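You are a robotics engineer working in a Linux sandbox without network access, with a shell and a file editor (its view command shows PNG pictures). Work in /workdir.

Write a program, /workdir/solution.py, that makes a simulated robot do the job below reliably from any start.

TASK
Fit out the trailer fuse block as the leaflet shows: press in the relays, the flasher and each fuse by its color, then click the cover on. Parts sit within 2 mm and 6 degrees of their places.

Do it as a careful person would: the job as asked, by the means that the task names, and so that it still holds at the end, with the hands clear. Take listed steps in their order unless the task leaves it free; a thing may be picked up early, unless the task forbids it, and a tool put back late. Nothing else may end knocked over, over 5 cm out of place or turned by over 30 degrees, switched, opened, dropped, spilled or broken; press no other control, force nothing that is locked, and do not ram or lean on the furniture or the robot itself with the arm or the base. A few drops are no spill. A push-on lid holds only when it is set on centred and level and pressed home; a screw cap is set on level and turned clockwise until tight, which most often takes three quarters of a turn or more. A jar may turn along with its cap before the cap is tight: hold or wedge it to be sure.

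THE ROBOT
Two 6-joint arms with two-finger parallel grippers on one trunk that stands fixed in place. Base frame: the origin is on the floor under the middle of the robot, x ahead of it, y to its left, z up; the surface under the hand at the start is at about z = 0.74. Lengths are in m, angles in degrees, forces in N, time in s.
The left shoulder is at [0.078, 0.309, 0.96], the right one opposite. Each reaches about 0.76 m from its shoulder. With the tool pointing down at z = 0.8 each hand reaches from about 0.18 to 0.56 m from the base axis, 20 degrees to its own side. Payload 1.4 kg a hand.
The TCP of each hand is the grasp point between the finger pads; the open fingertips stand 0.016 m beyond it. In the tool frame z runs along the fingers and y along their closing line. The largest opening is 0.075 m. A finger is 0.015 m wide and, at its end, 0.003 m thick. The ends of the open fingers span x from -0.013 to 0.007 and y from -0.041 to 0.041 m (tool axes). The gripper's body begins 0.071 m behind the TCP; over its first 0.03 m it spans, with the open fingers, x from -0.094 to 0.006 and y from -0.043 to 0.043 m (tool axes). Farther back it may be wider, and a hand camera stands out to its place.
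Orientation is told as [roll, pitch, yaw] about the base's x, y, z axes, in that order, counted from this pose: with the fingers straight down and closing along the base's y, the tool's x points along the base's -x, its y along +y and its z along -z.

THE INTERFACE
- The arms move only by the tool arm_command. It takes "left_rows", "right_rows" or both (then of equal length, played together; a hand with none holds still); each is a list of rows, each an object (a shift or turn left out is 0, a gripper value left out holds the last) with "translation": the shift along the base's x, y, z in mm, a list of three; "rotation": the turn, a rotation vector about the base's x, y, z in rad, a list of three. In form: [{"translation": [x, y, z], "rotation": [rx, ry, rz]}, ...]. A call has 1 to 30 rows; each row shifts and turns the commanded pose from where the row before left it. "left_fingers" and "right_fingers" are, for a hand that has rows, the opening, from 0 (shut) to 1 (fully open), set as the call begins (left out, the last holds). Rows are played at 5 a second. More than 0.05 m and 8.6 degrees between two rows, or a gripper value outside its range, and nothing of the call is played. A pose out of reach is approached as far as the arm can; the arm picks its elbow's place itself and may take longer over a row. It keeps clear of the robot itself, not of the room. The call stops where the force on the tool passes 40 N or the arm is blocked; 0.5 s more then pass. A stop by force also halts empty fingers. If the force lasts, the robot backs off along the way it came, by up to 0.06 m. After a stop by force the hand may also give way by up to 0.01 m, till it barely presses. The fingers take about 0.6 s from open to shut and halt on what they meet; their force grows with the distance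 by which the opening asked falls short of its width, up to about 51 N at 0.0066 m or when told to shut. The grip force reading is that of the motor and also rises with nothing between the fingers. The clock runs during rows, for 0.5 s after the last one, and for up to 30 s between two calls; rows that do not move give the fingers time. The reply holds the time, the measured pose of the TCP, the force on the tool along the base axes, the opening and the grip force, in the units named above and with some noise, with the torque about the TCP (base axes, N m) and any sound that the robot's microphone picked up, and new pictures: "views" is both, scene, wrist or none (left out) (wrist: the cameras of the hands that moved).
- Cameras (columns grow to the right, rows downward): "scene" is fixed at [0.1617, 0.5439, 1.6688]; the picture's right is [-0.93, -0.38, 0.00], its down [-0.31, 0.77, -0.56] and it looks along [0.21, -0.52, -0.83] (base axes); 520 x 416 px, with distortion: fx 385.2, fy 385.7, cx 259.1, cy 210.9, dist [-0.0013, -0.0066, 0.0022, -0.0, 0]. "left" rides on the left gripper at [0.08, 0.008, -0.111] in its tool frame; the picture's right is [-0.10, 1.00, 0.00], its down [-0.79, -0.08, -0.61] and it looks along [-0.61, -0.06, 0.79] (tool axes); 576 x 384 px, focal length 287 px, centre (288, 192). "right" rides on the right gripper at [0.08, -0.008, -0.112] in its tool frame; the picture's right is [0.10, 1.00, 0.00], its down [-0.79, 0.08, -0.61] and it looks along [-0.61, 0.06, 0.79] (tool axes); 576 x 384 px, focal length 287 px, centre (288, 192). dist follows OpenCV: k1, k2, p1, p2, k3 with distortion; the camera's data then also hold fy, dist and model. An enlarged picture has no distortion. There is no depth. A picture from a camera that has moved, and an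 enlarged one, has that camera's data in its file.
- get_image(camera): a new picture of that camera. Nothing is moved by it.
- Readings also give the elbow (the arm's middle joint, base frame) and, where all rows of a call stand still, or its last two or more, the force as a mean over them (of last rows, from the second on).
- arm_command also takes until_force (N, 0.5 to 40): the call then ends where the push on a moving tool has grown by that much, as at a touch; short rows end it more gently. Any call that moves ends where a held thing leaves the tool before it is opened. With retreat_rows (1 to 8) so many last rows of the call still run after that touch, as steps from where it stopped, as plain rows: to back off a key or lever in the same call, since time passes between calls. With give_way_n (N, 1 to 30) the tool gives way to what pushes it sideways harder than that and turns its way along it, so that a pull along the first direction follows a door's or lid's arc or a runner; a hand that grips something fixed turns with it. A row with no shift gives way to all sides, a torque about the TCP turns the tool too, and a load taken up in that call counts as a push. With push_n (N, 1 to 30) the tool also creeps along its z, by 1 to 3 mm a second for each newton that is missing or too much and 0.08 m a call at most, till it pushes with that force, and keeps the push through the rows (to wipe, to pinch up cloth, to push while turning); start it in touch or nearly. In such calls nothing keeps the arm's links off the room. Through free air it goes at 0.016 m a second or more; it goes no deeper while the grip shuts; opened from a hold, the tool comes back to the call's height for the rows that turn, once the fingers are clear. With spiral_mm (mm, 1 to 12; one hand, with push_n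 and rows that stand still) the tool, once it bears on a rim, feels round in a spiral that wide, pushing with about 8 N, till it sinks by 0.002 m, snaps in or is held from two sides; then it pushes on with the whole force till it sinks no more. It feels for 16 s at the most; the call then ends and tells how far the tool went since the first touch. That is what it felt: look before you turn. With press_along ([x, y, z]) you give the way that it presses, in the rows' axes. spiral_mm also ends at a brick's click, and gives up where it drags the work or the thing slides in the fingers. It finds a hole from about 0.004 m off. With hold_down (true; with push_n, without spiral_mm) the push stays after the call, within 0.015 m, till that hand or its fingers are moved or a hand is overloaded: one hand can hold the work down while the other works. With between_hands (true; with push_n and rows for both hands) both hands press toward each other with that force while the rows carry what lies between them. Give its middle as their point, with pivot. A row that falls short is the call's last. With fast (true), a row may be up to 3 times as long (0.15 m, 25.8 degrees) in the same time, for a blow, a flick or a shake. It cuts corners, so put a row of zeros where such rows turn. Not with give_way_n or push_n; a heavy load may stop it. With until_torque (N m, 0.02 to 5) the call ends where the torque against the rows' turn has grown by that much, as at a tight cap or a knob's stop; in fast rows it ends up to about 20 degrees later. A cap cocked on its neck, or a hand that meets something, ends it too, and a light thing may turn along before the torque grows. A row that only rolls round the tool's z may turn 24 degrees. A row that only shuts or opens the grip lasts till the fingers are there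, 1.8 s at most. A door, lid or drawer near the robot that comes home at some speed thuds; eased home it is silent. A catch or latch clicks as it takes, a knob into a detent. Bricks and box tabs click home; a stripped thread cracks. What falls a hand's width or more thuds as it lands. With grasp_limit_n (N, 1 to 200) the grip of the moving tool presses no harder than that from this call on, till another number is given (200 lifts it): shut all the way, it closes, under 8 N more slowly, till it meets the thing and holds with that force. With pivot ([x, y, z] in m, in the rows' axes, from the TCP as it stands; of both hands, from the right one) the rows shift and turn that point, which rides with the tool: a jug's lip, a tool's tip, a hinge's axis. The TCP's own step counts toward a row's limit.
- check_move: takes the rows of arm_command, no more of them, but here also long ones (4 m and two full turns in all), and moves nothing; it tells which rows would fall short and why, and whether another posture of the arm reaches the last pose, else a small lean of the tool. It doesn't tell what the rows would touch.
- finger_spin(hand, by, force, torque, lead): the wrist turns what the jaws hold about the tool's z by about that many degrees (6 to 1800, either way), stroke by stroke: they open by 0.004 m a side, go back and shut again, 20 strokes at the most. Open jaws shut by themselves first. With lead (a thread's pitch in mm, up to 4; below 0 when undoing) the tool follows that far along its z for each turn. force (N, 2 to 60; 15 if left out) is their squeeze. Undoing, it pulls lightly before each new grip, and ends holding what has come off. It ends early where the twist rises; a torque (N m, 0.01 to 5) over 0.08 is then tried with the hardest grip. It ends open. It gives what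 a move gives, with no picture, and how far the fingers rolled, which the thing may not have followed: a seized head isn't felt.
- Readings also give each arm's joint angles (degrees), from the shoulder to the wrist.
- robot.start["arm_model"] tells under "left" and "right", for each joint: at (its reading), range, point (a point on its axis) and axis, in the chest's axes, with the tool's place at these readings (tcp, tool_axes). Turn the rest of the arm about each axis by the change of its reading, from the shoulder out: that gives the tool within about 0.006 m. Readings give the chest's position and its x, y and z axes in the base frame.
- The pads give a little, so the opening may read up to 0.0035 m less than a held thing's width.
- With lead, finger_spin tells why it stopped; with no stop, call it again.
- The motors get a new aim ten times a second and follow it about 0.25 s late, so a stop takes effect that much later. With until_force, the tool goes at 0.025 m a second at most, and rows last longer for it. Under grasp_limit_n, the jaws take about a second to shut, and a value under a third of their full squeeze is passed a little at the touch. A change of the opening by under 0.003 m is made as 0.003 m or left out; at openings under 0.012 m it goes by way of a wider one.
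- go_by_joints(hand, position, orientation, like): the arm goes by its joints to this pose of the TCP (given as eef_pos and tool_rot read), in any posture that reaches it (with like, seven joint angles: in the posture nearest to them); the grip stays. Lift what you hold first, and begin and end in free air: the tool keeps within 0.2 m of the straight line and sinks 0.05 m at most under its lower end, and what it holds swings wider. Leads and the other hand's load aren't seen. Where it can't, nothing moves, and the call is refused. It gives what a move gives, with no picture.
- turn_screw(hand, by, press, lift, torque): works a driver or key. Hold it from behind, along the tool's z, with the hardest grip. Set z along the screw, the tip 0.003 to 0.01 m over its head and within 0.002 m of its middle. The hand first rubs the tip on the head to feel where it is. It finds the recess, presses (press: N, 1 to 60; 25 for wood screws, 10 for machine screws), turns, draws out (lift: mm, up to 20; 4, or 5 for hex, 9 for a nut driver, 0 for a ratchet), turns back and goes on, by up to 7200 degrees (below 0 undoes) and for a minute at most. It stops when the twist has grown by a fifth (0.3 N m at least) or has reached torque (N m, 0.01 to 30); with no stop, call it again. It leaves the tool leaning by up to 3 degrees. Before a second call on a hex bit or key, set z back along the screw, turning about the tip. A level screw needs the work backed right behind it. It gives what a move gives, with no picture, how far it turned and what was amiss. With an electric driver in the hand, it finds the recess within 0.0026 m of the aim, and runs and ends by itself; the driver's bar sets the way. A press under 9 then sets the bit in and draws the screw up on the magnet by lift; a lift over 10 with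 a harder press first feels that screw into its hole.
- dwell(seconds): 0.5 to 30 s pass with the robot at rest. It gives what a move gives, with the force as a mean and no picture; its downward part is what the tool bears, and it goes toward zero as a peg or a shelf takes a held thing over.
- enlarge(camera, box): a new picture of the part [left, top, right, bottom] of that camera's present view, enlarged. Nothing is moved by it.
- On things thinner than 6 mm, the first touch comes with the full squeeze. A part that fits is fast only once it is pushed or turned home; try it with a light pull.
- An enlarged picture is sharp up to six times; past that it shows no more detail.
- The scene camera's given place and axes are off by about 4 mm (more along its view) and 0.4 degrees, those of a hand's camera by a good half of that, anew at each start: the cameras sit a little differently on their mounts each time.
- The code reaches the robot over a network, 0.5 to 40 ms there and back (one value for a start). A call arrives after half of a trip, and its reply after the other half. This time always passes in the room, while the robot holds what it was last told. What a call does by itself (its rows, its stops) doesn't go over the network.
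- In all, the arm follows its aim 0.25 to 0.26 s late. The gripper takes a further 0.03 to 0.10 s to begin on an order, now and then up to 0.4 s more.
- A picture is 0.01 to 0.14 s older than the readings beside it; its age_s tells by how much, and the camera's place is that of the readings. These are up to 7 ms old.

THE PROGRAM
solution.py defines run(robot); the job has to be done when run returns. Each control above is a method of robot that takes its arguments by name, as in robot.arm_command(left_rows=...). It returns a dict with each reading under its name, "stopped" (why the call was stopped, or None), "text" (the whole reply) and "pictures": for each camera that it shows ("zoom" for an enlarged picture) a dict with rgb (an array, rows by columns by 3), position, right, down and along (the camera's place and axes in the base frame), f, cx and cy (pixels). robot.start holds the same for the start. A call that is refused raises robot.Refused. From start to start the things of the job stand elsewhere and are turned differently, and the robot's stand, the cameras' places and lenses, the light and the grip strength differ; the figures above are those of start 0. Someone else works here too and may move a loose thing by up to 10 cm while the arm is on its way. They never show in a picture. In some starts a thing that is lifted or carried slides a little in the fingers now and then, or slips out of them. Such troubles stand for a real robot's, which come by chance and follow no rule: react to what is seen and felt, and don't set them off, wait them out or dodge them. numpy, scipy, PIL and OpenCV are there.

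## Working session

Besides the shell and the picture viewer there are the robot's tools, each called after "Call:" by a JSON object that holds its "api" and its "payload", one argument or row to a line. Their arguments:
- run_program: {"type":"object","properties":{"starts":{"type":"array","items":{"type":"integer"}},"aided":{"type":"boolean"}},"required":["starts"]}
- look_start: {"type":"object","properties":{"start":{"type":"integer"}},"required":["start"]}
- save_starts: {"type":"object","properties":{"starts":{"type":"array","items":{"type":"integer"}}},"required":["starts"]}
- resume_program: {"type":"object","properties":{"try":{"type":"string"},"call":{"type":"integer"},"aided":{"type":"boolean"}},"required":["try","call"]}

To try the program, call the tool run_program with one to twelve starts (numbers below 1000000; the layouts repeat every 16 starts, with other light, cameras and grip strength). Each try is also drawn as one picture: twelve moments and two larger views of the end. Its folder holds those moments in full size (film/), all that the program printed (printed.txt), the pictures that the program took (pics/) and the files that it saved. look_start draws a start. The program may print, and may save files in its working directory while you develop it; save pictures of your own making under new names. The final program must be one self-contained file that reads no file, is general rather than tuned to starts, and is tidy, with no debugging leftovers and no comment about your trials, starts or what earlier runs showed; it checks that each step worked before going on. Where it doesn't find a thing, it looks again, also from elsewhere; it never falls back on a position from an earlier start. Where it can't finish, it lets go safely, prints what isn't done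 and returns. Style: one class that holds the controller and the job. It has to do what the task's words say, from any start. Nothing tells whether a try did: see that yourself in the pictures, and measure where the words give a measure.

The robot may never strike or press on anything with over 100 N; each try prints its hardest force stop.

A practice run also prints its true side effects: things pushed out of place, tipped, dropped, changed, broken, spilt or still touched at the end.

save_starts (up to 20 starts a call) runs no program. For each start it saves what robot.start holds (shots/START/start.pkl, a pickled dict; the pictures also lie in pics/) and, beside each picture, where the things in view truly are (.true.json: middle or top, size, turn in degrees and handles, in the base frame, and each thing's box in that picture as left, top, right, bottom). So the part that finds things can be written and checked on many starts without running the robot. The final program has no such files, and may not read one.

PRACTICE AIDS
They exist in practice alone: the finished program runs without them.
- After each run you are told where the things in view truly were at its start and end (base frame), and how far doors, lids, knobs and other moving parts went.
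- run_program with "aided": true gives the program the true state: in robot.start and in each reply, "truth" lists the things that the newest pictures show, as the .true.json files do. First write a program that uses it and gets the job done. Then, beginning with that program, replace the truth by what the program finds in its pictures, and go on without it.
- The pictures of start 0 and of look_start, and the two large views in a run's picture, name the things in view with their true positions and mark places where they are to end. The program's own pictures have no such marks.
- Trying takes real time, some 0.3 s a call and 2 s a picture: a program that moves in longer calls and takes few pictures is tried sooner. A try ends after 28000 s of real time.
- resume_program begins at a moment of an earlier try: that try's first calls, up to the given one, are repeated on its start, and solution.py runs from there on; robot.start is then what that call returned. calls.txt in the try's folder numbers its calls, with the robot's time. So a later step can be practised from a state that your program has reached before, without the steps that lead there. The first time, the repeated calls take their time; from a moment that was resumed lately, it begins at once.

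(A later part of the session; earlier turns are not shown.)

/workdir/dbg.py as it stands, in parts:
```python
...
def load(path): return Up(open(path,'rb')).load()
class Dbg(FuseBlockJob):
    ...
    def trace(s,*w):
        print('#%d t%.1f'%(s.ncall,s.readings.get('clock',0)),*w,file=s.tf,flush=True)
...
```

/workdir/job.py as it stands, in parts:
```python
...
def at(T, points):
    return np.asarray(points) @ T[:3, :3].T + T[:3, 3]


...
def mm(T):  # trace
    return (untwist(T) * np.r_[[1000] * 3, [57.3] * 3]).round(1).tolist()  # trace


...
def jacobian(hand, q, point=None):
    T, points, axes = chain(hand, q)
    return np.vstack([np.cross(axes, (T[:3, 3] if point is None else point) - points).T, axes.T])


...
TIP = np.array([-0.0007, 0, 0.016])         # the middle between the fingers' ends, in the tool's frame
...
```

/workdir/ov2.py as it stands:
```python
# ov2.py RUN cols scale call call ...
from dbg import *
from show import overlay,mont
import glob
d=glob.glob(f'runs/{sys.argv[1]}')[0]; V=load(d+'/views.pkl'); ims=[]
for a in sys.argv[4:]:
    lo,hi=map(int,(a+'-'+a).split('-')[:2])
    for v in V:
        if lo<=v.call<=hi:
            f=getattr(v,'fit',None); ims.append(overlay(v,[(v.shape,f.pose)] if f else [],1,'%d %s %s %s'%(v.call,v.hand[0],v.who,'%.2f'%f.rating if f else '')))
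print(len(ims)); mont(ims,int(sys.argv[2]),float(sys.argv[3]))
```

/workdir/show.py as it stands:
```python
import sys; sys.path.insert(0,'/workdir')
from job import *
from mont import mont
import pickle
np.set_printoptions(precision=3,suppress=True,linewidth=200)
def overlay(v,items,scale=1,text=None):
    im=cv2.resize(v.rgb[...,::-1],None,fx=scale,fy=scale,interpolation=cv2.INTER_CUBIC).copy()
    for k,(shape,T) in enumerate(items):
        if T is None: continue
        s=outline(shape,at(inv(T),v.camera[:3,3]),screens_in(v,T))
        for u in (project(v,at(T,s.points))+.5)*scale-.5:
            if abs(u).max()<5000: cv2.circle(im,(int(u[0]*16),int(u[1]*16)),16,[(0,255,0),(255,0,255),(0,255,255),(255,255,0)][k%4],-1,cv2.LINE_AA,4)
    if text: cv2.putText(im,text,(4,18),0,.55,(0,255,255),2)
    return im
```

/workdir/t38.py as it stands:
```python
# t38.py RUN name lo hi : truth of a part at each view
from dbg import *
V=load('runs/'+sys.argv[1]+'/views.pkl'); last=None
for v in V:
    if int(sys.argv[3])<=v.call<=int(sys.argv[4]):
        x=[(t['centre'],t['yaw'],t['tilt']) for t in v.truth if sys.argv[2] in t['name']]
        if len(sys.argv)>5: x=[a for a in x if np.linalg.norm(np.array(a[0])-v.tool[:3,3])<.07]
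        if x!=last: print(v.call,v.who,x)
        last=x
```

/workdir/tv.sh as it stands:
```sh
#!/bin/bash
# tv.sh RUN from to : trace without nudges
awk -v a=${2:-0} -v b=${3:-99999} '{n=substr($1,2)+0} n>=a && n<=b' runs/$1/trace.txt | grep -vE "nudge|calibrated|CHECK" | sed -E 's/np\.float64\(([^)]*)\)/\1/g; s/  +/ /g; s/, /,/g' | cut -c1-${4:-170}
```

View /workdir/v/a.png

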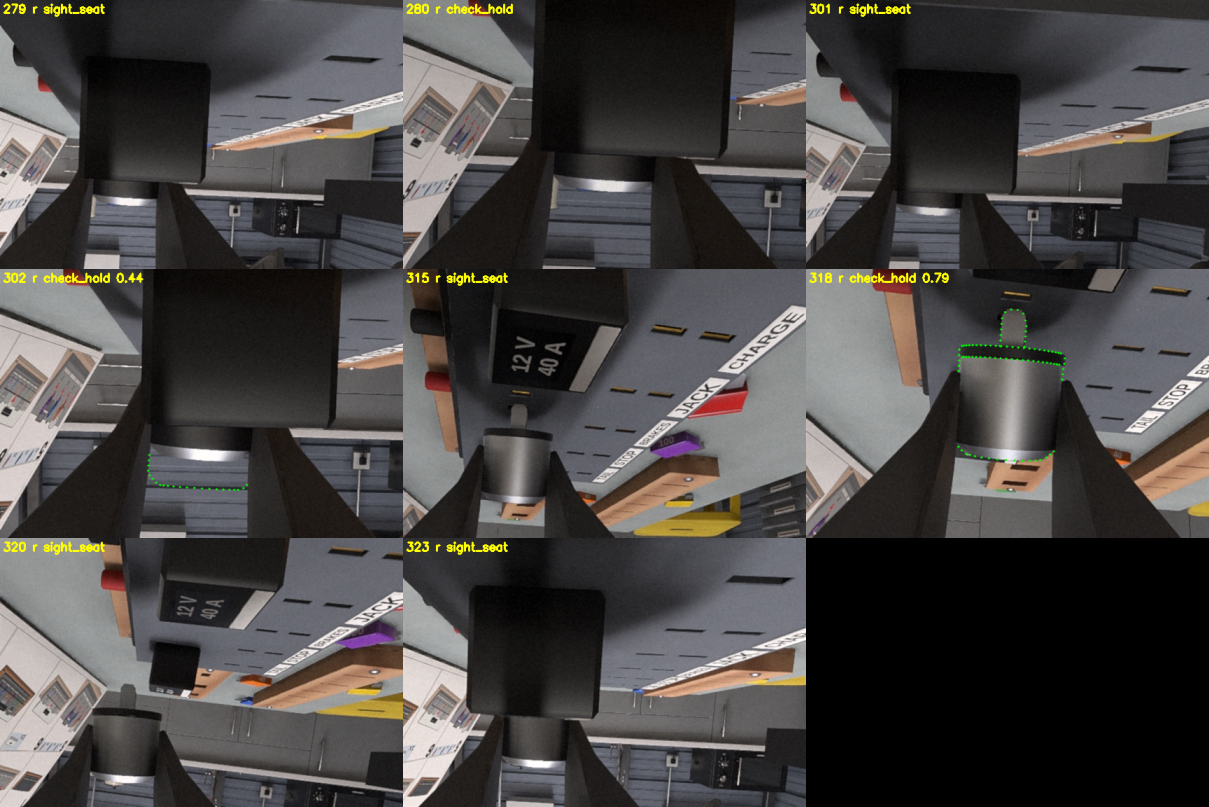

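```bash
cd /workdir; cat src/b_block.py src/e_fit.py; sed -n 128,267p src/f_bench.py
```

```text
# ---------------------------------------------------------------- the block
# Its frame lies in the middle of its top: x from the labels to the relays, y to the left.

BLOCK_HEIGHT = 0.037
FUSE_ROW, RELAY_ROW = -22.0, 26.2
FUSE_PITCH, RELAY_SPACING = 34.0, 64.9
LABELS = np.array([[-44.55, (2.5 - i) * FUSE_PITCH, 0] for i in range(6)]) * MM


def block_marks():
    """Points on the rims of the labels (bright) and the slots (dark), with their outward normals."""
    marks = [(x / MM, y / MM, 4.14, 15.13, 1) for x, y, _ in LABELS]
    marks += [(FUSE_ROW + dx, y / MM, 5.15, 1.7, -1) for _, y, _ in LABELS for dx in (-8.15, 8.15)]
    for side in (-1, 1):
        y = side * RELAY_SPACING
        marks += [(RELAY_ROW + dx, y + dy, 4.25, 1.65, -1) for dx, dy in ((-1, -8.4), (-1, 8.4), (-7, 0))]
        marks += [(RELAY_ROW + 8, y, 1.65, 4.25, -1), (RELAY_ROW, side * 6.0, 4.25, 1.65, -1)]
    rows = []
    for x, y, a, b, shade in marks:
        along_x, along_y = (3, 8) if shade > 0 else (3, 1) if a > b else (1, 3)
        for s in (-1, 1):
            rows += [(x + s * a, y + 0.9 * b * ((2 * k + 1) / along_y - 1), 0, s, 0, 0, shade) for k in range(along_y)]
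            rows += [(x + 0.9 * a * ((2 * k + 1) / along_x - 1), y + s * b, 0, 0, s, 0, shade) for k in range(along_x)]
    rows = np.array(rows)
    return SimpleNamespace(points=rows[:, :3] * MM, normals=rows[:, 3:6], bright=rows[:, 6] > 0)


MARKS = block_marks()


def fit_block(view, T, visible=slice(None), tilt=0.1):
    """Refines the block's pose T in the camera's frame; also gives its information matrix and support."""
    image = cv2.GaussianBlur(view.rgb.astype(np.float32), (0, 0), 0.6)
    light, blue = image.mean(2), 2 * image[..., 2] - 1.1 * image[..., 0]
    points, normals, bright = MARKS.points[visible], MARKS.normals[visible], MARKS.bright[visible]
    tangents = np.cross(normals, [0, 0, 1.0])
    start = T
    for reach in np.array([4, 3, 2, 1, 1]) * MM:
        steps = np.linspace(-1, 1, 41) * (reach + 0.8 * MM)
        probes = (points[:, None, None] + normals[:, None, None] * steps[:, None, None]
                  + tangents[:, None, None] * np.array([[-0.7], [0], [0.7]]) * MM)
        uv = pixels(view, at(T, probes))
        profile = np.where(bright[:, None], -sample(light, uv).mean(2), sample(blue, uv).mean(2))
        width = max(0.3 * MM, reach / 6) / (steps[1] - steps[0])
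        slope = gaussian_filter1d(profile, width, axis=1, order=1, mode="nearest") * width * 2.5
        best = np.clip((slope * np.exp(-0.35 * (steps / reach) ** 2)).argmax(1), 1, 39)
        ok = (in_picture(view, uv, 1).all((1, 2)) & (best > 1) & (best < 39)
              & (slope[np.arange(len(best)), best] > np.where(bright, 20, 10)))
        if ok.sum() < 30:
            return None
        found = points + normals * (steps[0] + peak_place(slope, best) * (steps[1] - steps[0]))[:, None]
        planes = unit(np.cross(at(T, found[ok]), tangents[ok] @ T[:3, :3].T))
        swell = np.zeros(2)
        for k in range(6):
            local = planes @ T[:3, :3]
            grow = (local * normals[ok]).sum(1)[:, None] * np.c_[bright[ok], ~bright[ok]]
            miss = (at(T, points[ok]) * planes).sum(1) + grow @ swell
            J = np.c_[local, np.cross(points[ok], local), grow]
            weight = 1 / (1 + (miss / (reach * (0.5 if k < 2 else 0.25))) ** 2) ** 2 / (0.3 * MM) ** 2
            prior = 1 / np.array([0.02] * 3 + [tilt] * 3 + [0.1 * MM] * 2) ** 2
            information = J.T @ (J * weight[:, None]) + np.diag(prior)
            x = -np.linalg.solve(information, J.T @ (weight * miss) + prior * np.r_[untwist(inv(start) @ T), swell])
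            T, swell = T @ twist(x), swell + x[6:]
    good = abs(miss) < 0.4 * MM
    return SimpleNamespace(pose=T, spread=np.linalg.inv(information)[:6, :6], support=int(good.sum()),
                           slots=int((good & ~bright[ok]).sum()))


def find_block(view, guess, span=0.04):
    """Looks for the row of white labels around a guess of the block's pose in the camera's frame."""
    x, y = np.meshgrid(np.arange(-0.06 - span, 0.06 + span, MM), np.arange(-0.11 - span, 0.11 + span, MM),
                       indexing="ij")
    uv = pixels(view, at(guess, np.dstack([x, y, 0 * x])))
    white = cv2.morphologyEx(np.log(sample(view.rgb.min(2).astype(np.float32), uv) + 10),
                             cv2.MORPH_CLOSE, np.ones((7, 1)))
    white = cv2.morphologyEx(white, cv2.MORPH_TOPHAT, np.ones((15, 15)))
    _, _, stats, centres = cv2.connectedComponentsWithStats(((white > 0.45) & in_picture(view, uv)).astype(np.uint8),
                                                            connectivity=4)
    labels = np.array([[x[0, 0] + v * MM, y[0, 0] + u * MM, 0] for (u, v), (_, _, w, h, area) in zip(centres, stats)
                       if 120 < area < 420 and 22 < w < 40 and h < 19])
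    row = []
    for first, second in itertools.permutations(labels, 2):
        pitch = second - first
        if 0.029 < np.linalg.norm(pitch) < 0.039 and pitch[1] < -0.026:
            k = np.round((labels - first) @ pitch / (pitch @ pitch))
            member = ((np.linalg.norm(labels - first - k[:, None] * pitch, axis=1) < 0.003 + 0.002 * abs(k))
                      & (k >= 0) & (k < 6))
            if member.sum() > len(row):
                row = np.c_[labels[member], k[member]]
    if len(row) < 2:
        return None
    seen, index = pixels(view, at(guess, row[:, :3])), row[:, 3].astype(int)
    fits = []
    for first in range(6 - index.max()):
        def miss(x):
            error = pixels(view, at(guess @ twist(x), LABELS[index + first])) - seen
            return np.r_[error.ravel() * 570 / view.f, x / [span, span, 0.008, 0.04, 0.04, 0.1]]
        fits.append(fit_block(view, guess @ twist(least_squares(miss, np.zeros(6), x_scale=0.01).x)))
    return max((fit for fit in fits if fit and fit.support > 120 and fit.slots > 40),
               key=lambda fit: fit.support, default=None)


# ---------------------------------------------------------------- the fingers

FINGERTIPS = np.array([[5.1, -39.25, 16.0], [5.1, 39.25, 16.0]]) * MM


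def find_fingertips(views, mount):
    """The pixels of the open fingers' ends: they stay dark while the room behind them changes."""
    image = np.sort([view.rgb.mean(2) for view in views], axis=0)[-2].astype(np.float32)
    dz, dy = np.meshgrid(np.arange(14, -22, -0.1), np.arange(-14, 14, 0.1), indexing="ij")
    found = []
    for tip in FINGERTIPS:
        uv = pixels(views[0], at(inv(mount), tip + np.dstack([0 * dy, dy, dz]) * MM))
        patch = sample(image, uv)
        dark = np.percentile(patch, 3)
        _, blobs = cv2.connectedComponents((patch < dark + 0.25 * (np.percentile(patch, 75) - dark)).astype(np.uint8))
        if not blobs[-1].any():
            return None
        finger = blobs == np.bincount(blobs[-1][blobs[-1] > 0]).argmax()
        row = int(finger.any(1).argmax())
        if not 20 < row < len(patch) - 40:
            return None
        away = cv2.distanceTransform((~finger).astype(np.uint8), cv2.DIST_L2, 3)
        around, inside = patch[:row + 20][abs(away[:row + 20] - 15) < 5], patch[:row + 35][finger[:row + 35]]
        end = (patch < (np.percentile(around, 20) + np.percentile(inside, 20)) / 2) & (away < 8)
        row = int(end.any(1).argmax())
        found.append(uv[row + 1, int(round(np.nonzero(end[row + 5:row + 12])[1].mean()))])
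    off = found - pixels(views[0], at(inv(mount), FINGERTIPS))
    return np.array(found) if np.linalg.norm(off[0] - off[1]) < 10 else None


# ---------------------------------------------------------------- fitting shapes to pictures

def tones(view):
    """The picture with its darks spread, its colour differences stressed and its grain smoothed."""
    if not hasattr(view, "tones"):
        root = np.sqrt(cv2.GaussianBlur(view.rgb.astype(np.float32), (0, 0), 0.7) + 8)
        grey = root.mean(2, keepdims=True)
        view.tones = (grey + 1.5 * (root - grey)) / np.float32(np.sqrt(3))
    return view.tones


def edge_maps(view, scale):
    """How clearly an edge runs through each pixel of the shrunk picture, for twelve directions of its normal."""
    kept = vars(view).setdefault("edge_maps", {})
    if scale in kept:
        return kept[scale]
    small = cv2.resize(tones(view), None, fx=scale, fy=scale, interpolation=cv2.INTER_AREA)
    gx, gy = cv2.Scharr(small, -1, 1, 0) / 16, cv2.Scharr(small, -1, 0, 1) / 16
    xx, xy, yy = (gx * gx).sum(2), (gx * gy).sum(2), (gy * gy).sum(2)
    maps = []
    for angle in np.arange(12) * np.pi / 12:
        c, s = np.float32(np.cos(angle)), np.float32(np.sin(angle))
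        across = np.maximum(c * c * xx + 2 * c * s * xy + s * s * yy, 0)
        clear = np.sqrt(across / (across + 0.5)) * (across / (xx + yy + 1e-6)) ** 4
        maps.append(cv2.GaussianBlur(clear, (0, 0), 0.8))
    return kept.setdefault(scale, np.array(maps))


def screens_in(view, T):
    """The planes of what may hide things in this view, in the frame of the pose T."""
    screens = [planes @ inv(place) @ T for place, planes in view.screens]
    for top in view.tops:
        plugged = T[2, 2] > 0.9 and box_distance(top, T[:3, 3]) < 0.008
        sides = np.c_[np.vstack([np.eye(3), -np.eye(3)]), 3 * MM - np.tile(top.half, 2)]
        screens.append(SOCKET if plugged else sides @ top.inverse @ T)
    return screens


def match_outline(view, shape, guesses, reach):
    """Slides each guessed pose's outline over the picture, by up to reach. Gives (score, pose) for each."""
    step = max(0.8 * MM, shape.corners.max() / 45)
    depth = np.linalg.norm(guesses[0][:3, 3] - view.camera[:3, 3])
    scale = min(1.0, 2 ** (round(3 * np.log2(depth / (view.f * step))) / 3))
    span = int(reach * view.f / depth * scale) + 1
    maps = np.pad(edge_maps(view, scale), ((0, 0), (span, span), (span, span)), constant_values=0.15)
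    windows = np.lib.stride_tricks.sliding_window_view(maps, (2 * span + 1, 2 * span + 1), axis=(1, 2))
    found = []
    for T in guesses:
        seen = outline(shape, at(inv(T), view.camera[:3, 3]), screens_in(view, T))
        uv = project(view, at(T, seen.points))
        along = project(view, at(T, seen.points + seen.tangents * MM)) - uv
        way = np.round(np.arctan2(along[:, 0], -along[:, 1]) * 12 / np.pi).astype(int) % 12
        u, v = np.round((uv + 0.5) * scale - 0.5).astype(int).T
        inside = (u >= 0) & (v >= 0) & (u < windows.shape[2]) & (v < windows.shape[1])
        weight = np.linalg.norm(along, axis=1) * depth / view.f / MM
        score = np.tensordot(weight[inside], windows[way[inside], v[inside], u[inside]] - 0.15, 1)
        score /= np.sqrt(weight.sum() + 20)
        row, column = np.unravel_index(score.argmax(), score.shape)
        middle = at(inv(view.camera), T[:3, 3])
        moved = np.r_[np.array([column - span, row - span]) / scale / view.f * middle[2], 0]
        found.append((score.max(), shift(*view.camera[:3, :3] @ moved) @ T))
    return found


def edge_offsets(view, T, seen, reach):
    """For each outline point, how far out along its normal the picture's edge lies, and how clear it is."""
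    steps = np.linspace(-1, 1, 41) * (reach + 0.6 * MM)
    probes = (seen.points[:, None, None] + seen.normals[:, None, None] * steps[:, None, None]
              + seen.tangents[:, None, None] * np.array([[-0.5], [0], [0.5]]) * MM)
    uv = project(view, at(T, probes))
    pixel = np.linalg.norm(T[:3, 3] - view.camera[:3, 3]) / view.f
    width = max(0.8 * pixel, 0.15 * MM, reach / 8) / (steps[1] - steps[0])
    slope = gaussian_filter1d(sample(tones(view), uv).mean(2), width, axis=1, order=1, mode="nearest")
    slope = np.linalg.norm(slope, axis=2) * width * 2.5
    crest = np.zeros_like(slope, bool)
    crest[:, 1:-1] = (slope[:, 1:-1] >= slope[:, :-2]) & (slope[:, 1:-1] > slope[:, 2:])
    clear = crest * slope / (slope + 0.8)
    best = np.clip((clear * np.exp(-0.5 * (steps / reach) ** 2)).argmax(1), 1, 39)
    inside = in_picture(view, uv[:, 20, 1], 3)
    return (steps[0] + peak_place(slope, best) * (steps[1] - steps[0]),
            np.clip(clear[np.arange(len(best)), best] * 2 - 0.25, 0, 1) * inside, inside)


def fit_shape(view, shape, T, doubt, home, reaches):
    """Refines a shape's pose on a picture's edges.

    doubt is the covariance, in the shape's frame, of its way from the expected pose (home)."""
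    prior, eye = np.linalg.inv(doubt), view.camera[:3, 3]
    for reach in np.array(reaches) * MM:
        seen = outline(shape, at(inv(T), eye), screens_in(view, T))
        if len(seen.points) < 15:
            return None
        offset, clear, inside = edge_offsets(view, T, seen, reach)
        found = at(T, seen.points + seen.normals * offset[:, None])
        planes = unit(np.cross(found - eye, seen.tangents @ T[:3, :3].T))
        points, planes, clear = seen.points[inside], planes[inside], clear[inside]
        if len(points) < 15:
            return None
        for k in range(5):
            local = planes @ T[:3, :3]
            miss = ((at(T, points) - eye) * planes).sum(1)
            J = np.c_[local, np.cross(points, local)]
            weight = clear / (1 + (miss / (reach * (0.8 if k < 2 else 0.5))) ** 2) ** 2 / (0.4 * MM) ** 2
            information = J.T @ (J * weight[:, None]) + prior
            T = T @ twist(-np.linalg.solve(information, J.T @ (weight * miss) + prior @ untwist(inv(home) @ T)))
    away = untwist(inv(home) @ T)
    return SimpleNamespace(pose=T, spread=np.linalg.inv(information), strain=away @ prior @ away,
                           hits=clear * np.exp(-0.5 * (miss / (0.4 * reach)) ** 2))


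def doubt_of(millimetres, degrees):
    return np.diag(np.r_[np.broadcast_to(millimetres, 3) * MM, np.radians(np.broadcast_to(degrees, 3))] ** 2)

def attitudes(shape, whole=False):
    """The ways in which a part can rest on a flat top; those that look alike only once, unless whole."""
    spins = range(0, 360 if whole or shape is RELAY else 180, 30 if shape is FLASHER else 90)
    lying = [turn("x", 90) @ turn("z", spin) for spin in spins] * (shape is not COVER)
    return lying + [np.eye(4)] * (shape is RELAY or shape is COVER) + [turn("x", 180)] * (shape is RELAY or shape is FLASHER)


def steady(shape, T):
    """Whether a part would be laid down in this attitude: not on its head, nor a fuse on its edge."""
    return T[2, 2] > -0.5 and (shape is not FUSE or abs(T[2, 1]) > 0.5)


def resting(shape, attitude, level):
    """The pose with this attitude whose middle lies over the origin and whose lowest point is at the level."""
    T = attitude @ shift(*-shape.middle)
    return shift(z=level - at(T, shape.corners)[:, 2].min()) @ T


def may_carry(top, point, tops):
    """Whether a point lies over this top and over none of the others, as far as their places are known."""
    return all(beside_box(one, point) * (1 if one is top else -1) < 0.01 for one in tops)


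def settled(shape, T, tops):
    """The pose nearest to T in which the part lies on one of the tops or is plugged into it."""
    up, middle = T[2, :3], at(T, shape.middle)
    flat = unit(up * [1, 1, 0] if shape is FLASHER and abs(up[2]) < 0.7 else np.where(abs(up) == abs(up).max(), up, 0))
    attitude = pose(T[:3, :3] @ rot(np.cross(flat, up)))
    under = [top for top in tops + [TABLE] if may_carry(top, middle, tops)] or [TABLE]
    rests = [resting(shape, attitude, top.top) for top in under]
    rests += [shift(z=top.top) @ attitude for top in under if top is not TABLE and flat[2] > 0.5]
    return shift(*middle[:2]) @ min(rests, key=lambda rest: abs(rest[2, 3] - T[2, 3]))


def along_ray(view, shape, T, height):
    """Moves a pose along the camera's ray through it until the shape's middle is at this height."""
    middle = at(T, shape.middle)
    return shift(*on_plane(view, project(view, middle), height) - middle) @ T


def in_frame(T, doubt):
    """A covariance along the base's axes, as one along the axes of T."""
    R = np.kron(np.eye(2), T[:3, :3])
    return R.T @ doubt @ R


def looks_like(view, part, T):
    """Whether the picture has the part's colour within its body."""
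    shape = part.shape
    grid = np.mgrid[-1:1:5j, -1:1:5j, -1:1:5j].reshape(3, -1).T
    points = at(T, shape.middle + grid * np.r_[0.55 * shape.corners.max(0)[:2], 0.6 * shape.middle[2]])
    points = points[unhidden(view, points)]
    if len(points) < 10:
        return False
    hue, saturation, value = colours(sample(view.rgb, project(view, points))[None] + 3.0, view.white)[:, 0]
    if shape is FUSE:
        lit = np.angle(((saturation * value) ** 3 * np.exp(1j * np.radians(hue))).sum(), deg=True)
        return (part.colour == min(HUES, key=lambda name: hue_distance(lit, name))
                and has_hue(hue, saturation, part.colour, 0.3, 1.35).mean() > 0.5)
    return np.median(saturation) < 0.4 and (shape is not RELAY or np.percentile(value, 35) < 0.6)


def stripe_shown(view, T):
    """How much brighter a relay's head is at its stripe than at its other three sides, if the head is seen."""
    line = np.linspace([-10, -9, 26.6], [-10, 9, 26.6], 9) * MM
    points = [at(T @ turn("z", spin), line) for spin in (0, 90, 180, 270)]
    if T[:3, 2] @ unit(view.camera[:3, 3] - points[0][4]) < 0.2:
        return 0.0
    light = [np.percentile(sample(view.rgb, project(view, p[shown])).mean(1), 30) if shown.sum() > 3 else np.nan
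             for p in points for shown in [unhidden(view, p)]]
    return float(np.clip(np.nan_to_num(np.log((light[0] + 10) / (np.fmax.reduce(light[1:]) + 10))), -1, 1))


def base_shown(view, T):
    """How much darker a flasher is round its base than round its head."""
    angle = np.arctan2(*at(inv(T), view.camera[:3, 3])[1::-1]) + np.linspace(-1, 1, 15)
    rings = [at(T, np.c_[r * np.cos(angle), r * np.sin(angle), 0 * angle + z] * MM) for r, z in ((15.2, 1.3), (14, 28))]
    shown = unhidden(view, rings[0]) & unhidden(view, rings[1])
    base, head = (sample(view.rgb, project(view, ring)).mean(1) + 10 for ring in rings)
    return float(np.clip(np.median(np.log(head / base)[shown]), -1, 1)) if shown.sum() > 3 else 0.0


def best_fit(view, part, tries):
    """Fits the part from each (start, expected pose, doubt) and keeps the fit that explains the picture best."""
    reaches = (4, 2, 1.5, 1) if part.shape is COVER else (2, 1.5, 1, 0.6)
    fits = [fit_shape(view, part.shape, start, doubt, home, reaches) for start, home, doubt in tries]
    fits = [fit for fit in fits if fit and looks_like(view, part, fit.pose)]
    for fit in fits:
        count = len(fit.hits)
        marks = stripe_shown if part.shape is RELAY else base_shown if part.shape is FLASHER else None
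        fit.rating = ((fit.hits - 0.2).sum() / np.sqrt(count * (count + 30)) / 0.8 - 0.004 * fit.strain
                      + (0.1 * marks(view, fit.pose) if marks else 0))
    return max(fits, key=lambda fit: fit.rating, default=None)


def rests_in(view, shape, point, reach):
    """How a part may rest near a point: (its pose over the origin, the top under it, whether that is usual)."""
    rests = []
    for top in [TABLE] + [one for one in view.tops if beside_box(one, point) < reach]:
        rests += [(resting(shape, T, top.top), top, top is TABLE and steady(shape, T)) for T in attitudes(shape)]
        rests += [(shift(z=top.top), top, top is not view.tops[-1])] if top is not TABLE else []
    return rests


def recognise(view, part, point, reach):
    """The best fit of a part that rests, in any attitude, near a point of the picture."""
    shape, found, fits = part.shape, {True: [], False: []}, []
    yaws = range(0, 180, 3) if shape is COVER else range(0, 360, 12)
    for rest, top, usual in rests_in(view, shape, point, reach):
        height = at(rest, shape.middle)[2]
        place = shift(*on_plane(view, project(view, point), height)[:2])
        matches = match_outline(view, shape, [place @ turn("z", yaw) @ rest for yaw in yaws], reach)
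        matches = ((score, along_ray(view, shape, T, height)) for score, T in sorted(matches, key=lambda match: -match[0]))
        found[usual] += itertools.islice(((score, T) for score, T in matches if may_carry(top, at(T, shape.middle), view.tops)
                                          and looks_like(view, part, T)), 3)
    for usual, matches in found.items():
        starts = [T for _, T in sorted(matches, key=lambda match: -match[0])[:8 if usual else 4]]
        fit = best_fit(view, part, [(T, T, in_frame(T, doubt_of((4, 4, 3), (4, 4, 10)))) for T in starts])
        if fit:
            fit.rating -= 0.1 * (not usual)
            fits.append(fit)
    return max(fits, key=lambda one: one.rating, default=None)


def track(view, part, T, doubt, reach):
    """The best fit of a part that is expected at the pose T, with a covariance along its own axes.

    With a wide reach, the part may also prove to be spun about its axis."""
    shape = part.shape
    variances, axes = np.linalg.eigh(doubt[3:, 3:] * np.outer(*[[1, 1, shape is not FLASHER]] * 2))
    steps = np.arange(-2, 2.1, 0.5) if variances[2] > np.radians(2.5) ** 2 else [0]
    tilts = [shift(*shape.middle) @ pose(rot(axes[:, 2] * np.sqrt(variances[2]) * k)) @ shift(*-shape.middle) for k in steps]
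    matches = sorted(match_outline(view, shape, [T @ tilt for tilt in tilts], reach), key=lambda match: -match[0])
    starts = [start for _, start in matches[:2]]
    fit = best_fit(view, part, [(start, T, doubt) for start in starts + [T]])
    angles = (90, 180, 270) if shape is RELAY else [*range(-75, -10, 15), *range(15, 91, 15)] if shape is FLASHER else ()
    spins = [turn("z", angle) for angle in angles if reach > 0.006]
    spun = best_fit(view, part, [((fit.pose if fit else starts[0]) @ spin, T @ spin, in_frame(spin, doubt)) for spin in spins])
    return spun if spun and (not fit or spun.rating > fit.rating + 0.04) else fit
```

```bash
cd /workdir; cat > t39.py <<'EOF'
# true yaw/tilt of the load at each 'entered?' and what followed
from dbg import *
import glob,re
for d in sorted(sum((glob.glob('runs/'+a+'*') for a in sys.argv[1:]),[])):
    V=load(d+'/views.pkl'); L=open(d+'/trace.txt').read().split('\n'); out=[]; name=None
    for i,l in enumerate(L):
        w=l.split()
        if len(w)>3 and w[2]=='plan': name=w[3]
        if len(w)>3 and w[2]=='entered?':
            n=int(w[0][1:]); z=float(re.findall(r'-?\d+\.?\d*',l.split('?')[1])[2])
            if z>-2: continue
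            v=[v for v in V if v.call<=n][-1]; tip=at(v.tool,TIP)
            key={'left':'relay','right':'relay','flasher':'flasher','cover':'cover'}.get(name,'maxi')
            t=min((t for t in v.truth if key in t['name']),key=lambda t:np.linalg.norm(np.array(t['centre'])-tip),default=None)
            F=next((x.split()[3] for x in L[i:i+16] if ' push ' in x and x.endswith('True')),'-')
            if t: out.append('%s z%.0f y%.0f t%d F%s'%(name[:3],z,(t['yaw']+45)%90-45,t['tilt'],F))
    print(d[5:],' | '.join(out))
EOF
python3 t39.py 022 023
```

```text
022_start64 lef z-6 y0 t1 F13
022_start65 lef z-5 y-1 t2 F16 | rig z-5 y0 t1 F13 | fla z-10 y2 t1 F10 | red z-8 y0 t1 F16 | gre z-7 y0 t1 F13 | yel z-7 y0 t1 F13 | pur z-7 y1 t2 F13 | blu z-7 y1 t1 F13 | ora z-8 y0 t1 F13 | ora z-8 y0 t5 F- | ora z-5 y0 t4 F- | ora z-8 y1 t3 F13
022_start67 lef z-5 y0 t2 F16 | rig z-5 y0 t1 F16 | fla z-9 y-2 t1 F13 | red z-6 y-1 t1 F13 | gre z-6 y0 t0 F16 | yel z-7 y0 t1 F13 | pur z-6 y-1 t1 F16 | blu z-6 y1 t0 F16
022_start68 lef z-6 y0 t1 F13 | rig z-5 y1 t1 F16 | fla z-9 y0 t1 F10 | red z-7 y0 t1 F16 | gre z-7 y0 t1 F16 | yel z-7 y1 t2 F13 | pur z-7 y0 t2 F16 | blu z-6 y0 t1 F16
023_start66 lef z-6 y1 t3 F16 | rig z-6 y0 t0 F10 | fla z-8 y5 t2 F- | fla z-2 y0 t1 F- | fla z-2 y0 t0 F- | fla z-13 y1 t1 F16 | red z-7 y0 t1 F10 | gre z-7 y0 t2 F10 | yel z-8 y0 t1 F13 | pur z-6 y0 t2 F13 | blu z-7 y0 t2 F16 | ora z-8 y0 t2 F13 | cov z-11 y0 t0 F16
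023_start69 lef z-6 y0 t2 F13 | rig z-6 y0 t1 F16 | fla z-12 y-1 t2 F13 | red z-6 y0 t1 F16 | gre z-6 y0 t1 F16 | yel z-6 y0 t1 F16
023_start70 lef z-5 y0 t1 F13 | rig z-4 y0 t1 F16 | fla z-9 y-2 t1 F16 | red z-7 y-1 t4 F- | red z-7 y-1 t4 F13 | gre z-6 y0 t2 F16 | yel z-6 y0 t2 F13 | pur z-7 y0 t0 F13 | blu z-8 y1 t3 F13 | ora z-5 y0 t1 F16 | cov z-11 y0 t1 F13
023_start79 lef z-5 y1 t2 F16 | rig z-5 y1 t0 F16 | fla z-9 y-1 t1 F16 | red z-8 y0 t1 F10 | gre z-7 y-1 t3 F13 | yel z-7 y1 t1 F13 | pur z-7 y0 t1 F13 | blu z-7 y0 t1 F10 | ora z-8 y0 t0 F13 | cov z-2 y-1 t1 F16
```

```bash
cd /workdir; ./tv.sh 023_start79 342 382 150 | grep -v "marks"; python3 ov2.py 023_start79 3 0.7 345-380
```

```text
#342 t426.5 seated? flasher (0.81,[-0.1,0.1,0.9,-0.3,-0.5,-0.1])
#342 t426.5 plan red fuse 12.3 right 79 [ 90. -90. -3. 7. 0.] 0.0431
#342 t426.5 travel right [ 0.408 -0.217 0.803] ways 2 rows 11 spare 0.002 0.005 True
#344 t432.8 sight red fuse right (0.63,[1.4,-0.6,2.5,-1.5,1.7,-0.1])
#344 t432.8 fresh (0.63,[1.4,-0.5,2.6,-2.2,1.7,-0.1])
#346 t434.2 sight red fuse right (0.65,[0.8,0.1,-0.5,-0.4,0.0,0.0])
#347 t435.1 approach right 0.017 [-0.8 -0.6 -0. ]
#348 t435.9 approach right 0.011 [-0.4 -0.4 -0.4]
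#349 t435.9 sight red fuse right (0.65,[-0.0,0.2,0.1,-0.1,-0.0,-0.0])
#350 t436.7 approach right 0.005 [-1.2 0.1 -0.8]
#351 t437.6 approach right 0 [-0.1 0.2 -0.9]
#352 t438.7 shut right 0.0281 off [-0.1,-0.0,-0.9,0.1,-0.4,-0.1]
#355 t440.8 hold right (0.64,[-0.9,0.0,16.1,0.0,0.0,-0.0]) (0.62,[-1.3,0.1,16.5,0.1,-0.4,0.2])
#355 t440.8 seating [inf inf] [0. 0.]
#355 t440.8 staging 7.19948552409511 [402.9,-161.9,744.3,87.8,23.5,23.5]
#355 t440.8 travel right [ 0.407 -0.169 0.802] ways 1 rows 22 spare 0.002 0.002 True
#357 t448.4 hold right (0.78,[-1.1,0.1,16.4,-0.0,-0.1,-0.1]) (0.78,[-1.2,0.1,16.5,-0.0,-0.2,-0.1])
#359 t450.5 lower 0.01 0.0096
#360 t451.3 lower 0.007 0.008
#361 t452.0 lower 0.004 0.0038
#362 t452.8 lower 0.001 0.0008
#363 t453.5 lower -0.002 0.0002
#364 t454.3 lower -0.005 0.0002
#368 t458.0 plan red fuse 7.0 left 218 [270. 125. -1. 7. 0.] 0.0431
#368 t458.0 travel left [ 0.402 -0.16 0.803] ways 1 rows 24 spare 0.002 0.005 True
#368 t458.0 travel right [ 0.24 -0.46 0.96] ways 1 rows 22 spare 0.006 0.006 True
#371 t470.0 sight red fuse left (0.73,[0.4,0.6,3.1,-0.8,0.0,-0.1])
#371 t470.0 fresh (0.73,[0.4,0.5,3.3,-0.8,0.1,-0.1])
#373 t471.4 sight red fuse left (0.7,[-3.4,-0.1,0.1,-0.3,0.1,0.3])
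#374 t472.3 approach left 0.013 [ 3.7 -0.6 -0.1]
#375 t473.0 approach left 0.007 [ 1.4 -1.4 1.6]
#376 t473.0 sight red fuse left (0.73,[-0.1,1.6,0.7,-0.3,0.0,0.1])
#377 t474.3 stopped left stopped in row 1 (left hand): the force on the tool passed its limit at 40 N (the readings are from after the stop); the comm
#380 t477.2 SETBACK red fuse the grasp missed
#380 t477.2 plan red fuse 8.0 left 218 [270. 125. -1. 7. 0.] 0.0431
#380 t477.2 travel left [ 0.401 -0.164 0.803] ways 1 rows 1 spare 0.002 0.005 True
#382 t478.9 sight red fuse left (0.75,[0.8,1.0,-0.5,-0.8,-0.5,-0.0])
#382 t478.9 fresh (0.75,[0.8,1.0,-0.5,-0.8,-0.5,-0.0])
7
```

View /workdir/v/a.png

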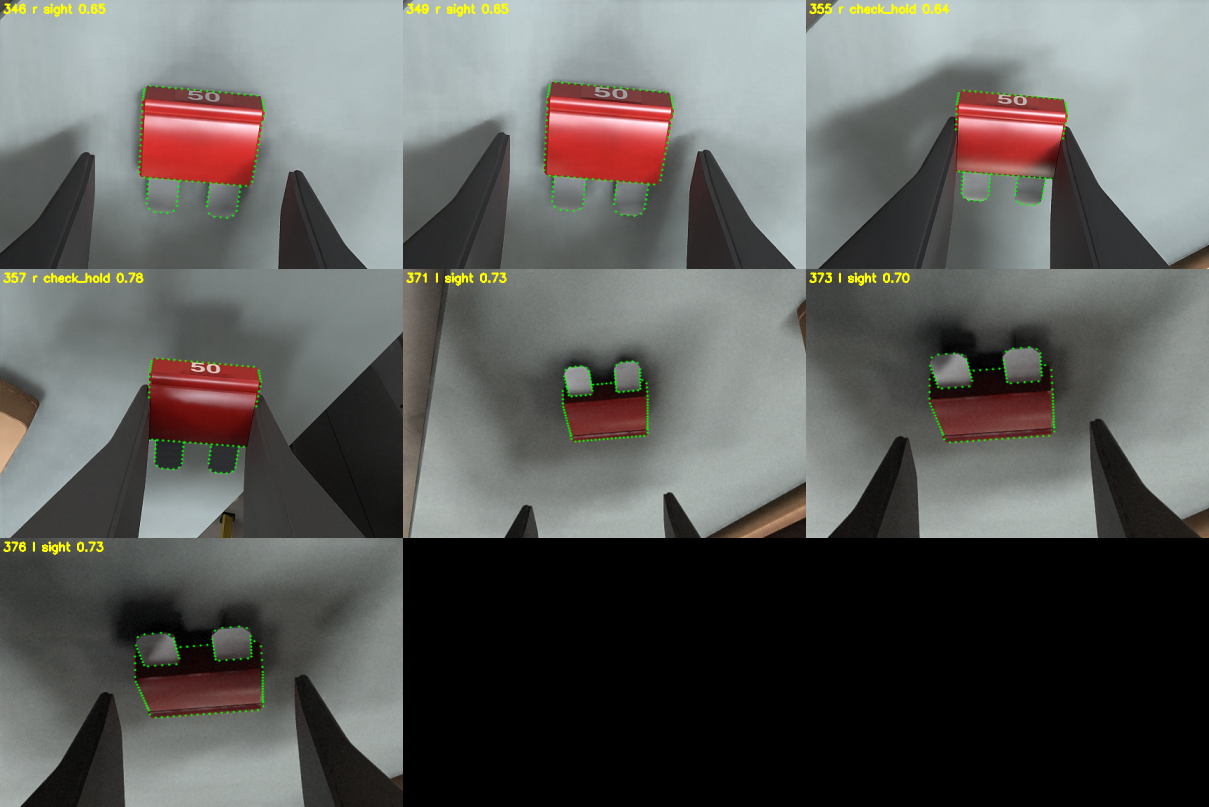

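```bash
cd /workdir; grep -E "^#37[3-9] " runs/023_start79/trace.txt | cut -c1-220; python3 - <<'EOF'
from dbg import *
V=load('runs/023_start79/views.pkl')
for v in V:
    if 370<v.call<390: print(v.call,v.motors.round(1),np.linalg.svd(jacobian(v.hand,v.motors)*np.r_[1,1,1,.2,.2,.2][:,None])[1][-1].round(4))
EOF
./tv.sh 023_start79 744 822 120 | grep -v "marks\|fresh" | head -60
```

```text
#373 t471.4 sight red fuse left (np.float64(0.7), [-3.4, -0.1, 0.1, -0.3, 0.1, 0.3])
#374 t472.3   nudge left [ 0.62 -1.11  3.25 -3.97  1.58  0.28] left [ 0.62 -0.99  2.08 -1.49  1.21  0.01] lag [ 1.16 -2.52  3.18 -2.72  2.01  0.79]
#374 t472.3 approach left 0.013 [ 3.7 -0.6 -0.1]
#375 t473.0   nudge left [ 0.62 -0.31  2.25 -2.33  1.21  0.01] left [ 0.27 -0.24  0.81 -0.49  0.79 -0.06] lag [ 1.09 -2.21  2.84 -2.41  2.14  0.72]
#375 t473.0 approach left 0.007 [ 1.4 -1.4  1.6]
#376 t473.0 sight red fuse left (np.float64(0.73), [-0.1, 1.6, 0.7, -0.3, 0.0, 0.1])
#377 t474.3 stopped left stopped in row 1 (left hand): the force on the tool passed its limit at 40 N (the readings are from after the stop); the commanded pose is now the measured one []
#379 t475.9   nudge left [-0.01 -0.63 -0.13  0.76 -0.03 -0.05] left [-0.04 -0.21 -0.04  0.05  0.03  0.  ] lag [ 0.09 -2.3  -1.22  1.34  0.03  0.  ]
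371 [52.  56.8 64.9 24.8 82.8 -8.5] 0.052
373 [51.5 59.5 66.5 20.5 83.1 -8.5] 0.0537
376 [52.2 59.3 69.2 16.1 83.9 -8. ] 0.0562
382 [52.1 56.3 65.2 24.2 85.3 -8. ] 0.0523
384 [52.  58.3 70.3 18.2 84.3 -8.4] 0.0567
387 [52.2 59.3 70.6 14.7 84.8 -7.8] 0.0575
#744 t824.6 seated? yellow fuse (0.81,[0.1,-0.0,0.6,-0.4,0.8,0.1])
#744 t824.6 plan purple fuse 14.9 right 85 [ 90. -70. -1. 7. 0.] 0.0341
#744 t824.6 travel right [ 0.505 -0.139 0.804] ways 1 rows 9 spare 0.002 0.005 True
#746 t829.1 sight purple fuse right (0.61,[1.7,-0.0,-0.0,-1.6,0.6,-0.2])
#748 t830.5 sight purple fuse right (0.66,[1.2,0.9,0.7,-0.5,-0.1,0.1])
#749 t831.3 approach right 0.014 [ 1.9 -2.3 -0.9]
#750 t832.1 approach right 0.008 [3.7 0. 1.3]
#751 t832.8 approach right 0.008 [3.3 0.8 1.1]
#752 t832.8 sight purple fuse right (0.66,[-0.3,0.2,-0.4,-0.0,0.0,0.0])
#753 t833.6 approach right 0.014 [-1.2 -1.2 -3. ]
#754 t834.6 approach right 0.008 [-5.1 -1.5 -2.1]
#755 t835.3 approach right 0.008 [-2.5 -0.6 -2. ]
#756 t835.3 sight purple fuse right (0.66,[-0.1,-0.3,-0.3,-0.1,0.9,0.2])
#757 t836.2 approach right 0.014 [-0.2 -0.2 -2.8]
#758 t837.1 approach right 0.008 [-0.5 0.5 -1.4]
#759 t837.1 sight purple fuse right (0.68,[-0.5,-0.1,0.2,-0.0,0.2,-0.1])
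#760 t838.1 approach right 0.004 [0.9 0.6 2.9]
#761 t838.9 approach right 0 [0.4 0.5 6.9]
#762 t839.6 approach right 0 [0.4 0.5 6.9]
#763 t840.4 approach right 0 [0.1 0.5 6.7]
#765 t842.7 SETBACK purple fuse the grasp missed
#765 t842.7 plan purple fuse 15.7 right 88 [ 90. -62. 0. 7. 0.] 0.0341
#765 t842.7 travel right [ 0.506 -0.142 0.803] ways 1 rows 2 spare 0.002 0.005 True
#767 t845.5 sight purple fuse right (0.63,[0.5,0.5,-0.8,-1.4,0.1,-0.1])
#769 t846.9 sight purple fuse right (0.68,[0.5,0.0,0.4,-0.8,-0.0,0.2])
#770 t847.7 approach right 0.014 [-1. -1.6 -1.3]
#771 t848.5 approach right 0.008 [-0.3 0.3 -1.3]
#772 t848.5 sight purple fuse right (0.67,[-0.2,-0.0,0.1,-0.1,0.0,-0.1])
#773 t849.4 approach right 0.004 [-0.5 -0.6 1.8]
#774 t850.1 approach right 0 [-0.7 0.4 5.6]
#775 t850.8 approach right 0 [-0.7 0.3 5.6]
#776 t851.6 approach right 0 [-0.7 0.3 5.6]
#778 t854.0 SETBACK purple fuse the grasp missed
#778 t854.0 plan purple fuse 16.5 right 85 [ 90. -70. -1. 7. 0.] 0.0341
#778 t854.0 travel right [ 0.508 -0.141 0.804] ways 1 rows 1 spare 0.002 0.005 True
#780 t856.7 sight purple fuse right (0.57,[-0.0,-0.1,-0.3,-1.5,0.1,-0.3])
#782 t858.0 sight purple fuse right (0.69,[-0.2,0.9,0.1,-0.5,-0.1,0.1])
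#783 t858.8 approach right 0.014 [-0.2 -2.7 -2.2]
#784 t859.8 approach right 0.008 [-1.2 0.7 -1.4]
#785 t859.8 sight purple fuse right (0.69,[-0.5,-0.1,0.1,-0.0,0.0,0.1])
#786 t860.6 approach right 0.004 [-0.4 -0.1 2.5]
#787 t861.3 approach right 0 [-0.6 -0.1 6.2]
#788 t862.1 approach right 0 [-0.4 -0.7 6.2]
#789 t862.8 approach right 0 [-0.3 0. 6.7]
#791 t865.2 SETBACK purple fuse the grasp missed
#791 t865.2 plan purple fuse 16.7 right 88 [ 90. -62. 0. 7. 0.] 0.0341
#791 t865.2 travel right [ 0.506 -0.142 0.803] ways 1 rows 2 spare 0.002 0.005 True
#793 t868.0 sight purple fuse right (0.64,[0.8,1.0,-0.4,-1.4,-0.1,-0.0])
#795 t869.4 sight purple fuse right (0.67,[-0.1,-0.4,0.5,-0.7,0.0,0.0])
#796 t870.2 approach right 0.014 [0.3 1.1 0.6]
#797 t871.0 approach right 0.008 [-2.1 1.2 -2. ]
#798 t871.7 approach right 0.008 [-0.7 -1.5 -1.8]
#799 t871.7 sight purple fuse right (0.69,[-0.1,-0.2,0.4,-0.2,-0.0,-0.0])
#800 t872.5 approach right 0.004 [-0.1 -1.9 2.2]
#801 t873.3 approach right 0 [-0.3 -1.4 6.1]
#802 t874.0 approach right 0 [-0.4 -1.4 5.7]
#803 t874.8 approach right 0 [-0.4 -1.4 5.7]
#805 t877.1 SETBACK purple fuse the grasp missed
#805 t877.1 plan purple fuse 16.9 right 83 [ 90. -80. 1. 7. -8.] 0.0341
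#805 t877.1 travel right [ 0.507 -0.137 0.806] ways 1 rows 3 spare 0.002 0.005 True
```

```bash
cd /workdir; ./tv.sh 023_start79 805 845 120 | grep -v "marks\|fresh\|approach\|sight" | head -20; python3 t38.py 023_start79 maxi 744 830 near; python3 - <<'EOF'
from dbg import *
S=load('runs/023_start79/state_yellow.pkl')
for r in S['racks']: print(mm(r.pose),r.half,r.top)
print(mm(S['block'])); print([mm(p.pose) for p in S['parts'] if 'purple' in p.name])
EOF
python3 ov2.py 023_start79 3 0.7 746 759 767 772 799 807-812; ./tv.sh 023_start66 440 456 130 | grep -v fresh;  ./tv.sh 023_start66 517 545 130 | grep -v fresh
```

```text
#805 t877.1 SETBACK purple fuse the grasp missed
#805 t877.1 plan purple fuse 16.9 right 83 [ 90. -80. 1. 7. -8.] 0.0341
#805 t877.1 travel right [ 0.507 -0.137 0.806] ways 1 rows 3 spare 0.002 0.005 True
#817 t887.4 shut right 0.0 off [-0.0,-0.6,1.4,-0.1,-0.5,0.1]
#820 t890.4 SETBACK purple fuse the grasp missed
#820 t890.4 plan purple fuse 17.2 right 86 [ 90. -70. 2. 7. -8.] 0.0341
#820 t890.4 travel right [ 0.505 -0.14 0.806] ways 1 rows 2 spare 0.001 0.006 True
#822 t893.2 plan purple fuse 14.1 right 79 [ 90. -90. -3. 7. 0.] 0.0341
#822 t893.2 travel right [ 0.507 -0.146 0.803] ways 2 rows 10 spare 0.002 0.005 True
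#833 t905.3 shut right 0.0281 off [-0.9,-0.4,-1.4,-0.2,-0.1,-0.0]
#836 t907.4 hold right (0.7,[-0.1,0.0,16.3,-0.2,0.2,-0.3]) (0.7,[-0.1,0.0,16.3,-0.3,0.2,-0.3])
#836 t907.4 seating [inf inf] [0. 0.]
#836 t907.4 staging 7.047673211222033 [402.9,-161.9,744.3,87.8,23.5,23.5]
#836 t907.4 travel right [ 0.407 -0.169 0.801] ways 1 rows 4 spare 0.002 0.002 True
#838 t910.8 hold right (0.74,[-0.5,0.1,16.8,-0.1,-0.1,-0.3]) (0.74,[-0.6,0.1,16.9,-0.2,-0.1,-0.3])
#840 t912.9 lower 0.01 0.0075
#841 t913.6 lower 0.007 0.0056
#842 t914.4 lower 0.004 0.0021
#843 t915.1 lower 0.001 0.0011
#844 t915.9 lower -0.002 0.0009
744 check_seated [([0.577, -0.145, 0.781], 90.0, 1)]
746 sight [([0.512, -0.133, 0.744], 62.0, 88)]
752 sight [([0.577, -0.145, 0.781], 90.0, 1), ([0.512, -0.133, 0.744], 62.0, 88)]
756 sight [([0.512, -0.132, 0.744], 63.0, 88)]
795 sight [([0.577, -0.145, 0.781], 90.0, 1), ([0.512, -0.132, 0.744], 63.0, 88)]
799 sight [([0.512, -0.132, 0.744], 63.0, 88)]
809 sight [([0.577, -0.145, 0.781], 90.0, 1), ([0.512, -0.132, 0.744], 63.0, 88)]
813 sight [([0.512, -0.132, 0.744], 63.0, 88)]
822 sight [([0.507, -0.143, 0.744], 98.0, 88)]
824 sight [([0.577, -0.145, 0.781], 90.0, 1), ([0.507, -0.143, 0.744], 98.0, 88)]
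826 sight [([0.507, -0.143, 0.744], 98.0, 88)]
[464.3, 8.7, 748.8, 0.0, 0.0, 2.0] [0.024 0.125 0.009] 0.7578093843570529
[584.3, 32.7, 748.8, 0.0, 0.0, 2.0] [0.023 0.095 0.009] 0.7578093843570529
[598.3, -231.3, 776.8, 0.0, 0.0, 0.0]
[[511.3, -127.7, 744.4, 88.0, -22.4, -22.4]]
7
#440 t457.9 approach left 0.012 [5.4 0.6 3.7]
#441 t458.6 approach left 0.006 [2.9 1.3 0.3]
#442 t459.3 approach left 0.006 [3.3 0.9 1.1]
#443 t459.3 sight red fuse left (0.76,[0.2,-0.1,0.4,0.1,0.0,-0.1])
#444 t460.2 approach left 0.012 [-0.4 -0.6 -4.9]
#445 t460.9 approach left 0.006 [-2.1 -0.2 -0.1]
#446 t461.7 approach left 0.006 [-0.3 -0.8 0.2]
#447 t461.7 sight red fuse left (0.73,[2.8,0.3,0.4,0.1,0.0,0.1])
#448 t462.5 approach left 0.012 [ -5. 4.8 -12.3]
#449 t463.3 approach left 0.006 [-0.4 -1.9 -3. ]
#450 t463.3 sight red fuse left (0.72,[0.5,0.7,-0.8,-0.0,0.7,0.2])
#451 t464.1 approach left 0 [ 2.3 -3.9 3.7]
#452 t465.1 approach left 0 [3.5 1.2 1.1]
#453 t465.9 approach left 0 [-2.3 3.3 0.3]
#455 t468.0 SETBACK red fuse the grasp missed
#455 t468.0 plan red fuse 8.2 left 85 [ 90. -70. -1. 7. 0.] 0.0341
#455 t468.0 travel left [ 0.452 -0.049 0.804] ways 1 rows 2 spare 0.002 0.005 True
#517 t527.2 seated? red fuse (0.72,[-0.2,-0.0,0.2,-0.2,-0.4,0.4])
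#517 t527.2 plan green fuse 5.4 left 82 [ 90. -80. -2. 7. 0.] 0.0431
#517 t527.2 travel left [0.536 0.334 0.803] ways 1 rows 10 spare 0.002 0.005 True
#519 t532.5 sight green fuse left (0.57,[1.2,-3.6,-1.8,-1.6,0.4,-0.5])
#521 t533.9 sight green fuse left (0.6,[0.7,-0.2,-1.5,-0.2,-0.3,0.4])
#522 t534.8 approach left 0.015 [-1. 1.2 -2.1]
#523 t535.6 approach left 0.009 [ 3. -2.4 4.3]
#524 t536.3 approach left 0.009 [6.4 0.4 3.9]
#525 t536.3 sight green fuse left (0.65,[-0.5,0.1,0.9,-0.1,0.0,-0.0])
#526 t537.1 approach left 0.005 [9.8 2.2 8.4]
#527 t537.9 approach left 0.005 [12. -1.2 8.5]
#528 t538.6 approach left 0 [ 7.9 -0. -1.2]
#529 t539.3 approach left 0 [ 3.9 0.6 -0.8]
#530 t540.1 approach left 0 [ 3.3 4.2 -0.5]
#532 t542.1 SETBACK green fuse the grasp missed
#532 t542.1 plan green fuse 5.6 left 85 [ 90. -70. -1. 7. 0.] 0.0431
#532 t542.1 travel left [0.536 0.333 0.804] ways 1 rows 3 spare 0.004 -0.008 True
#534 t545.3 sight green fuse left (0.5,[2.5,2.0,-8.0,0.2,-0.4,0.5])
#536 t546.4 sight green fuse left (0.09,[-3.5,-5.2,2.4,0.4,-0.4,0.1])
#538 t548.6 SETBACK green fuse the grasp missed
#538 t548.6 plan green fuse 6.6 left 85 [ 90. -70. -1. 7. 0.] 0.0431
#538 t548.6 travel left [0.545 0.334 0.804] ways 1 rows 1 spare 0.002 0.005 True
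#540 t551.4 sight green fuse left (0.58,[-4.3,-4.0,10.5,-1.5,1.0,-0.7])
#542 t553.0 sight green fuse left (0.56,[1.4,-0.4,-0.2,-0.2,-0.8,0.6])
#543 t553.8 approach left 0.014 [7.3 1.3 1.2]
#544 t554.5 approach left 0.008 [ 5.2 -1.4 -3.9]
#545 t555.4 approach left 0.008 [-4.8 1.4 -8.7]
```

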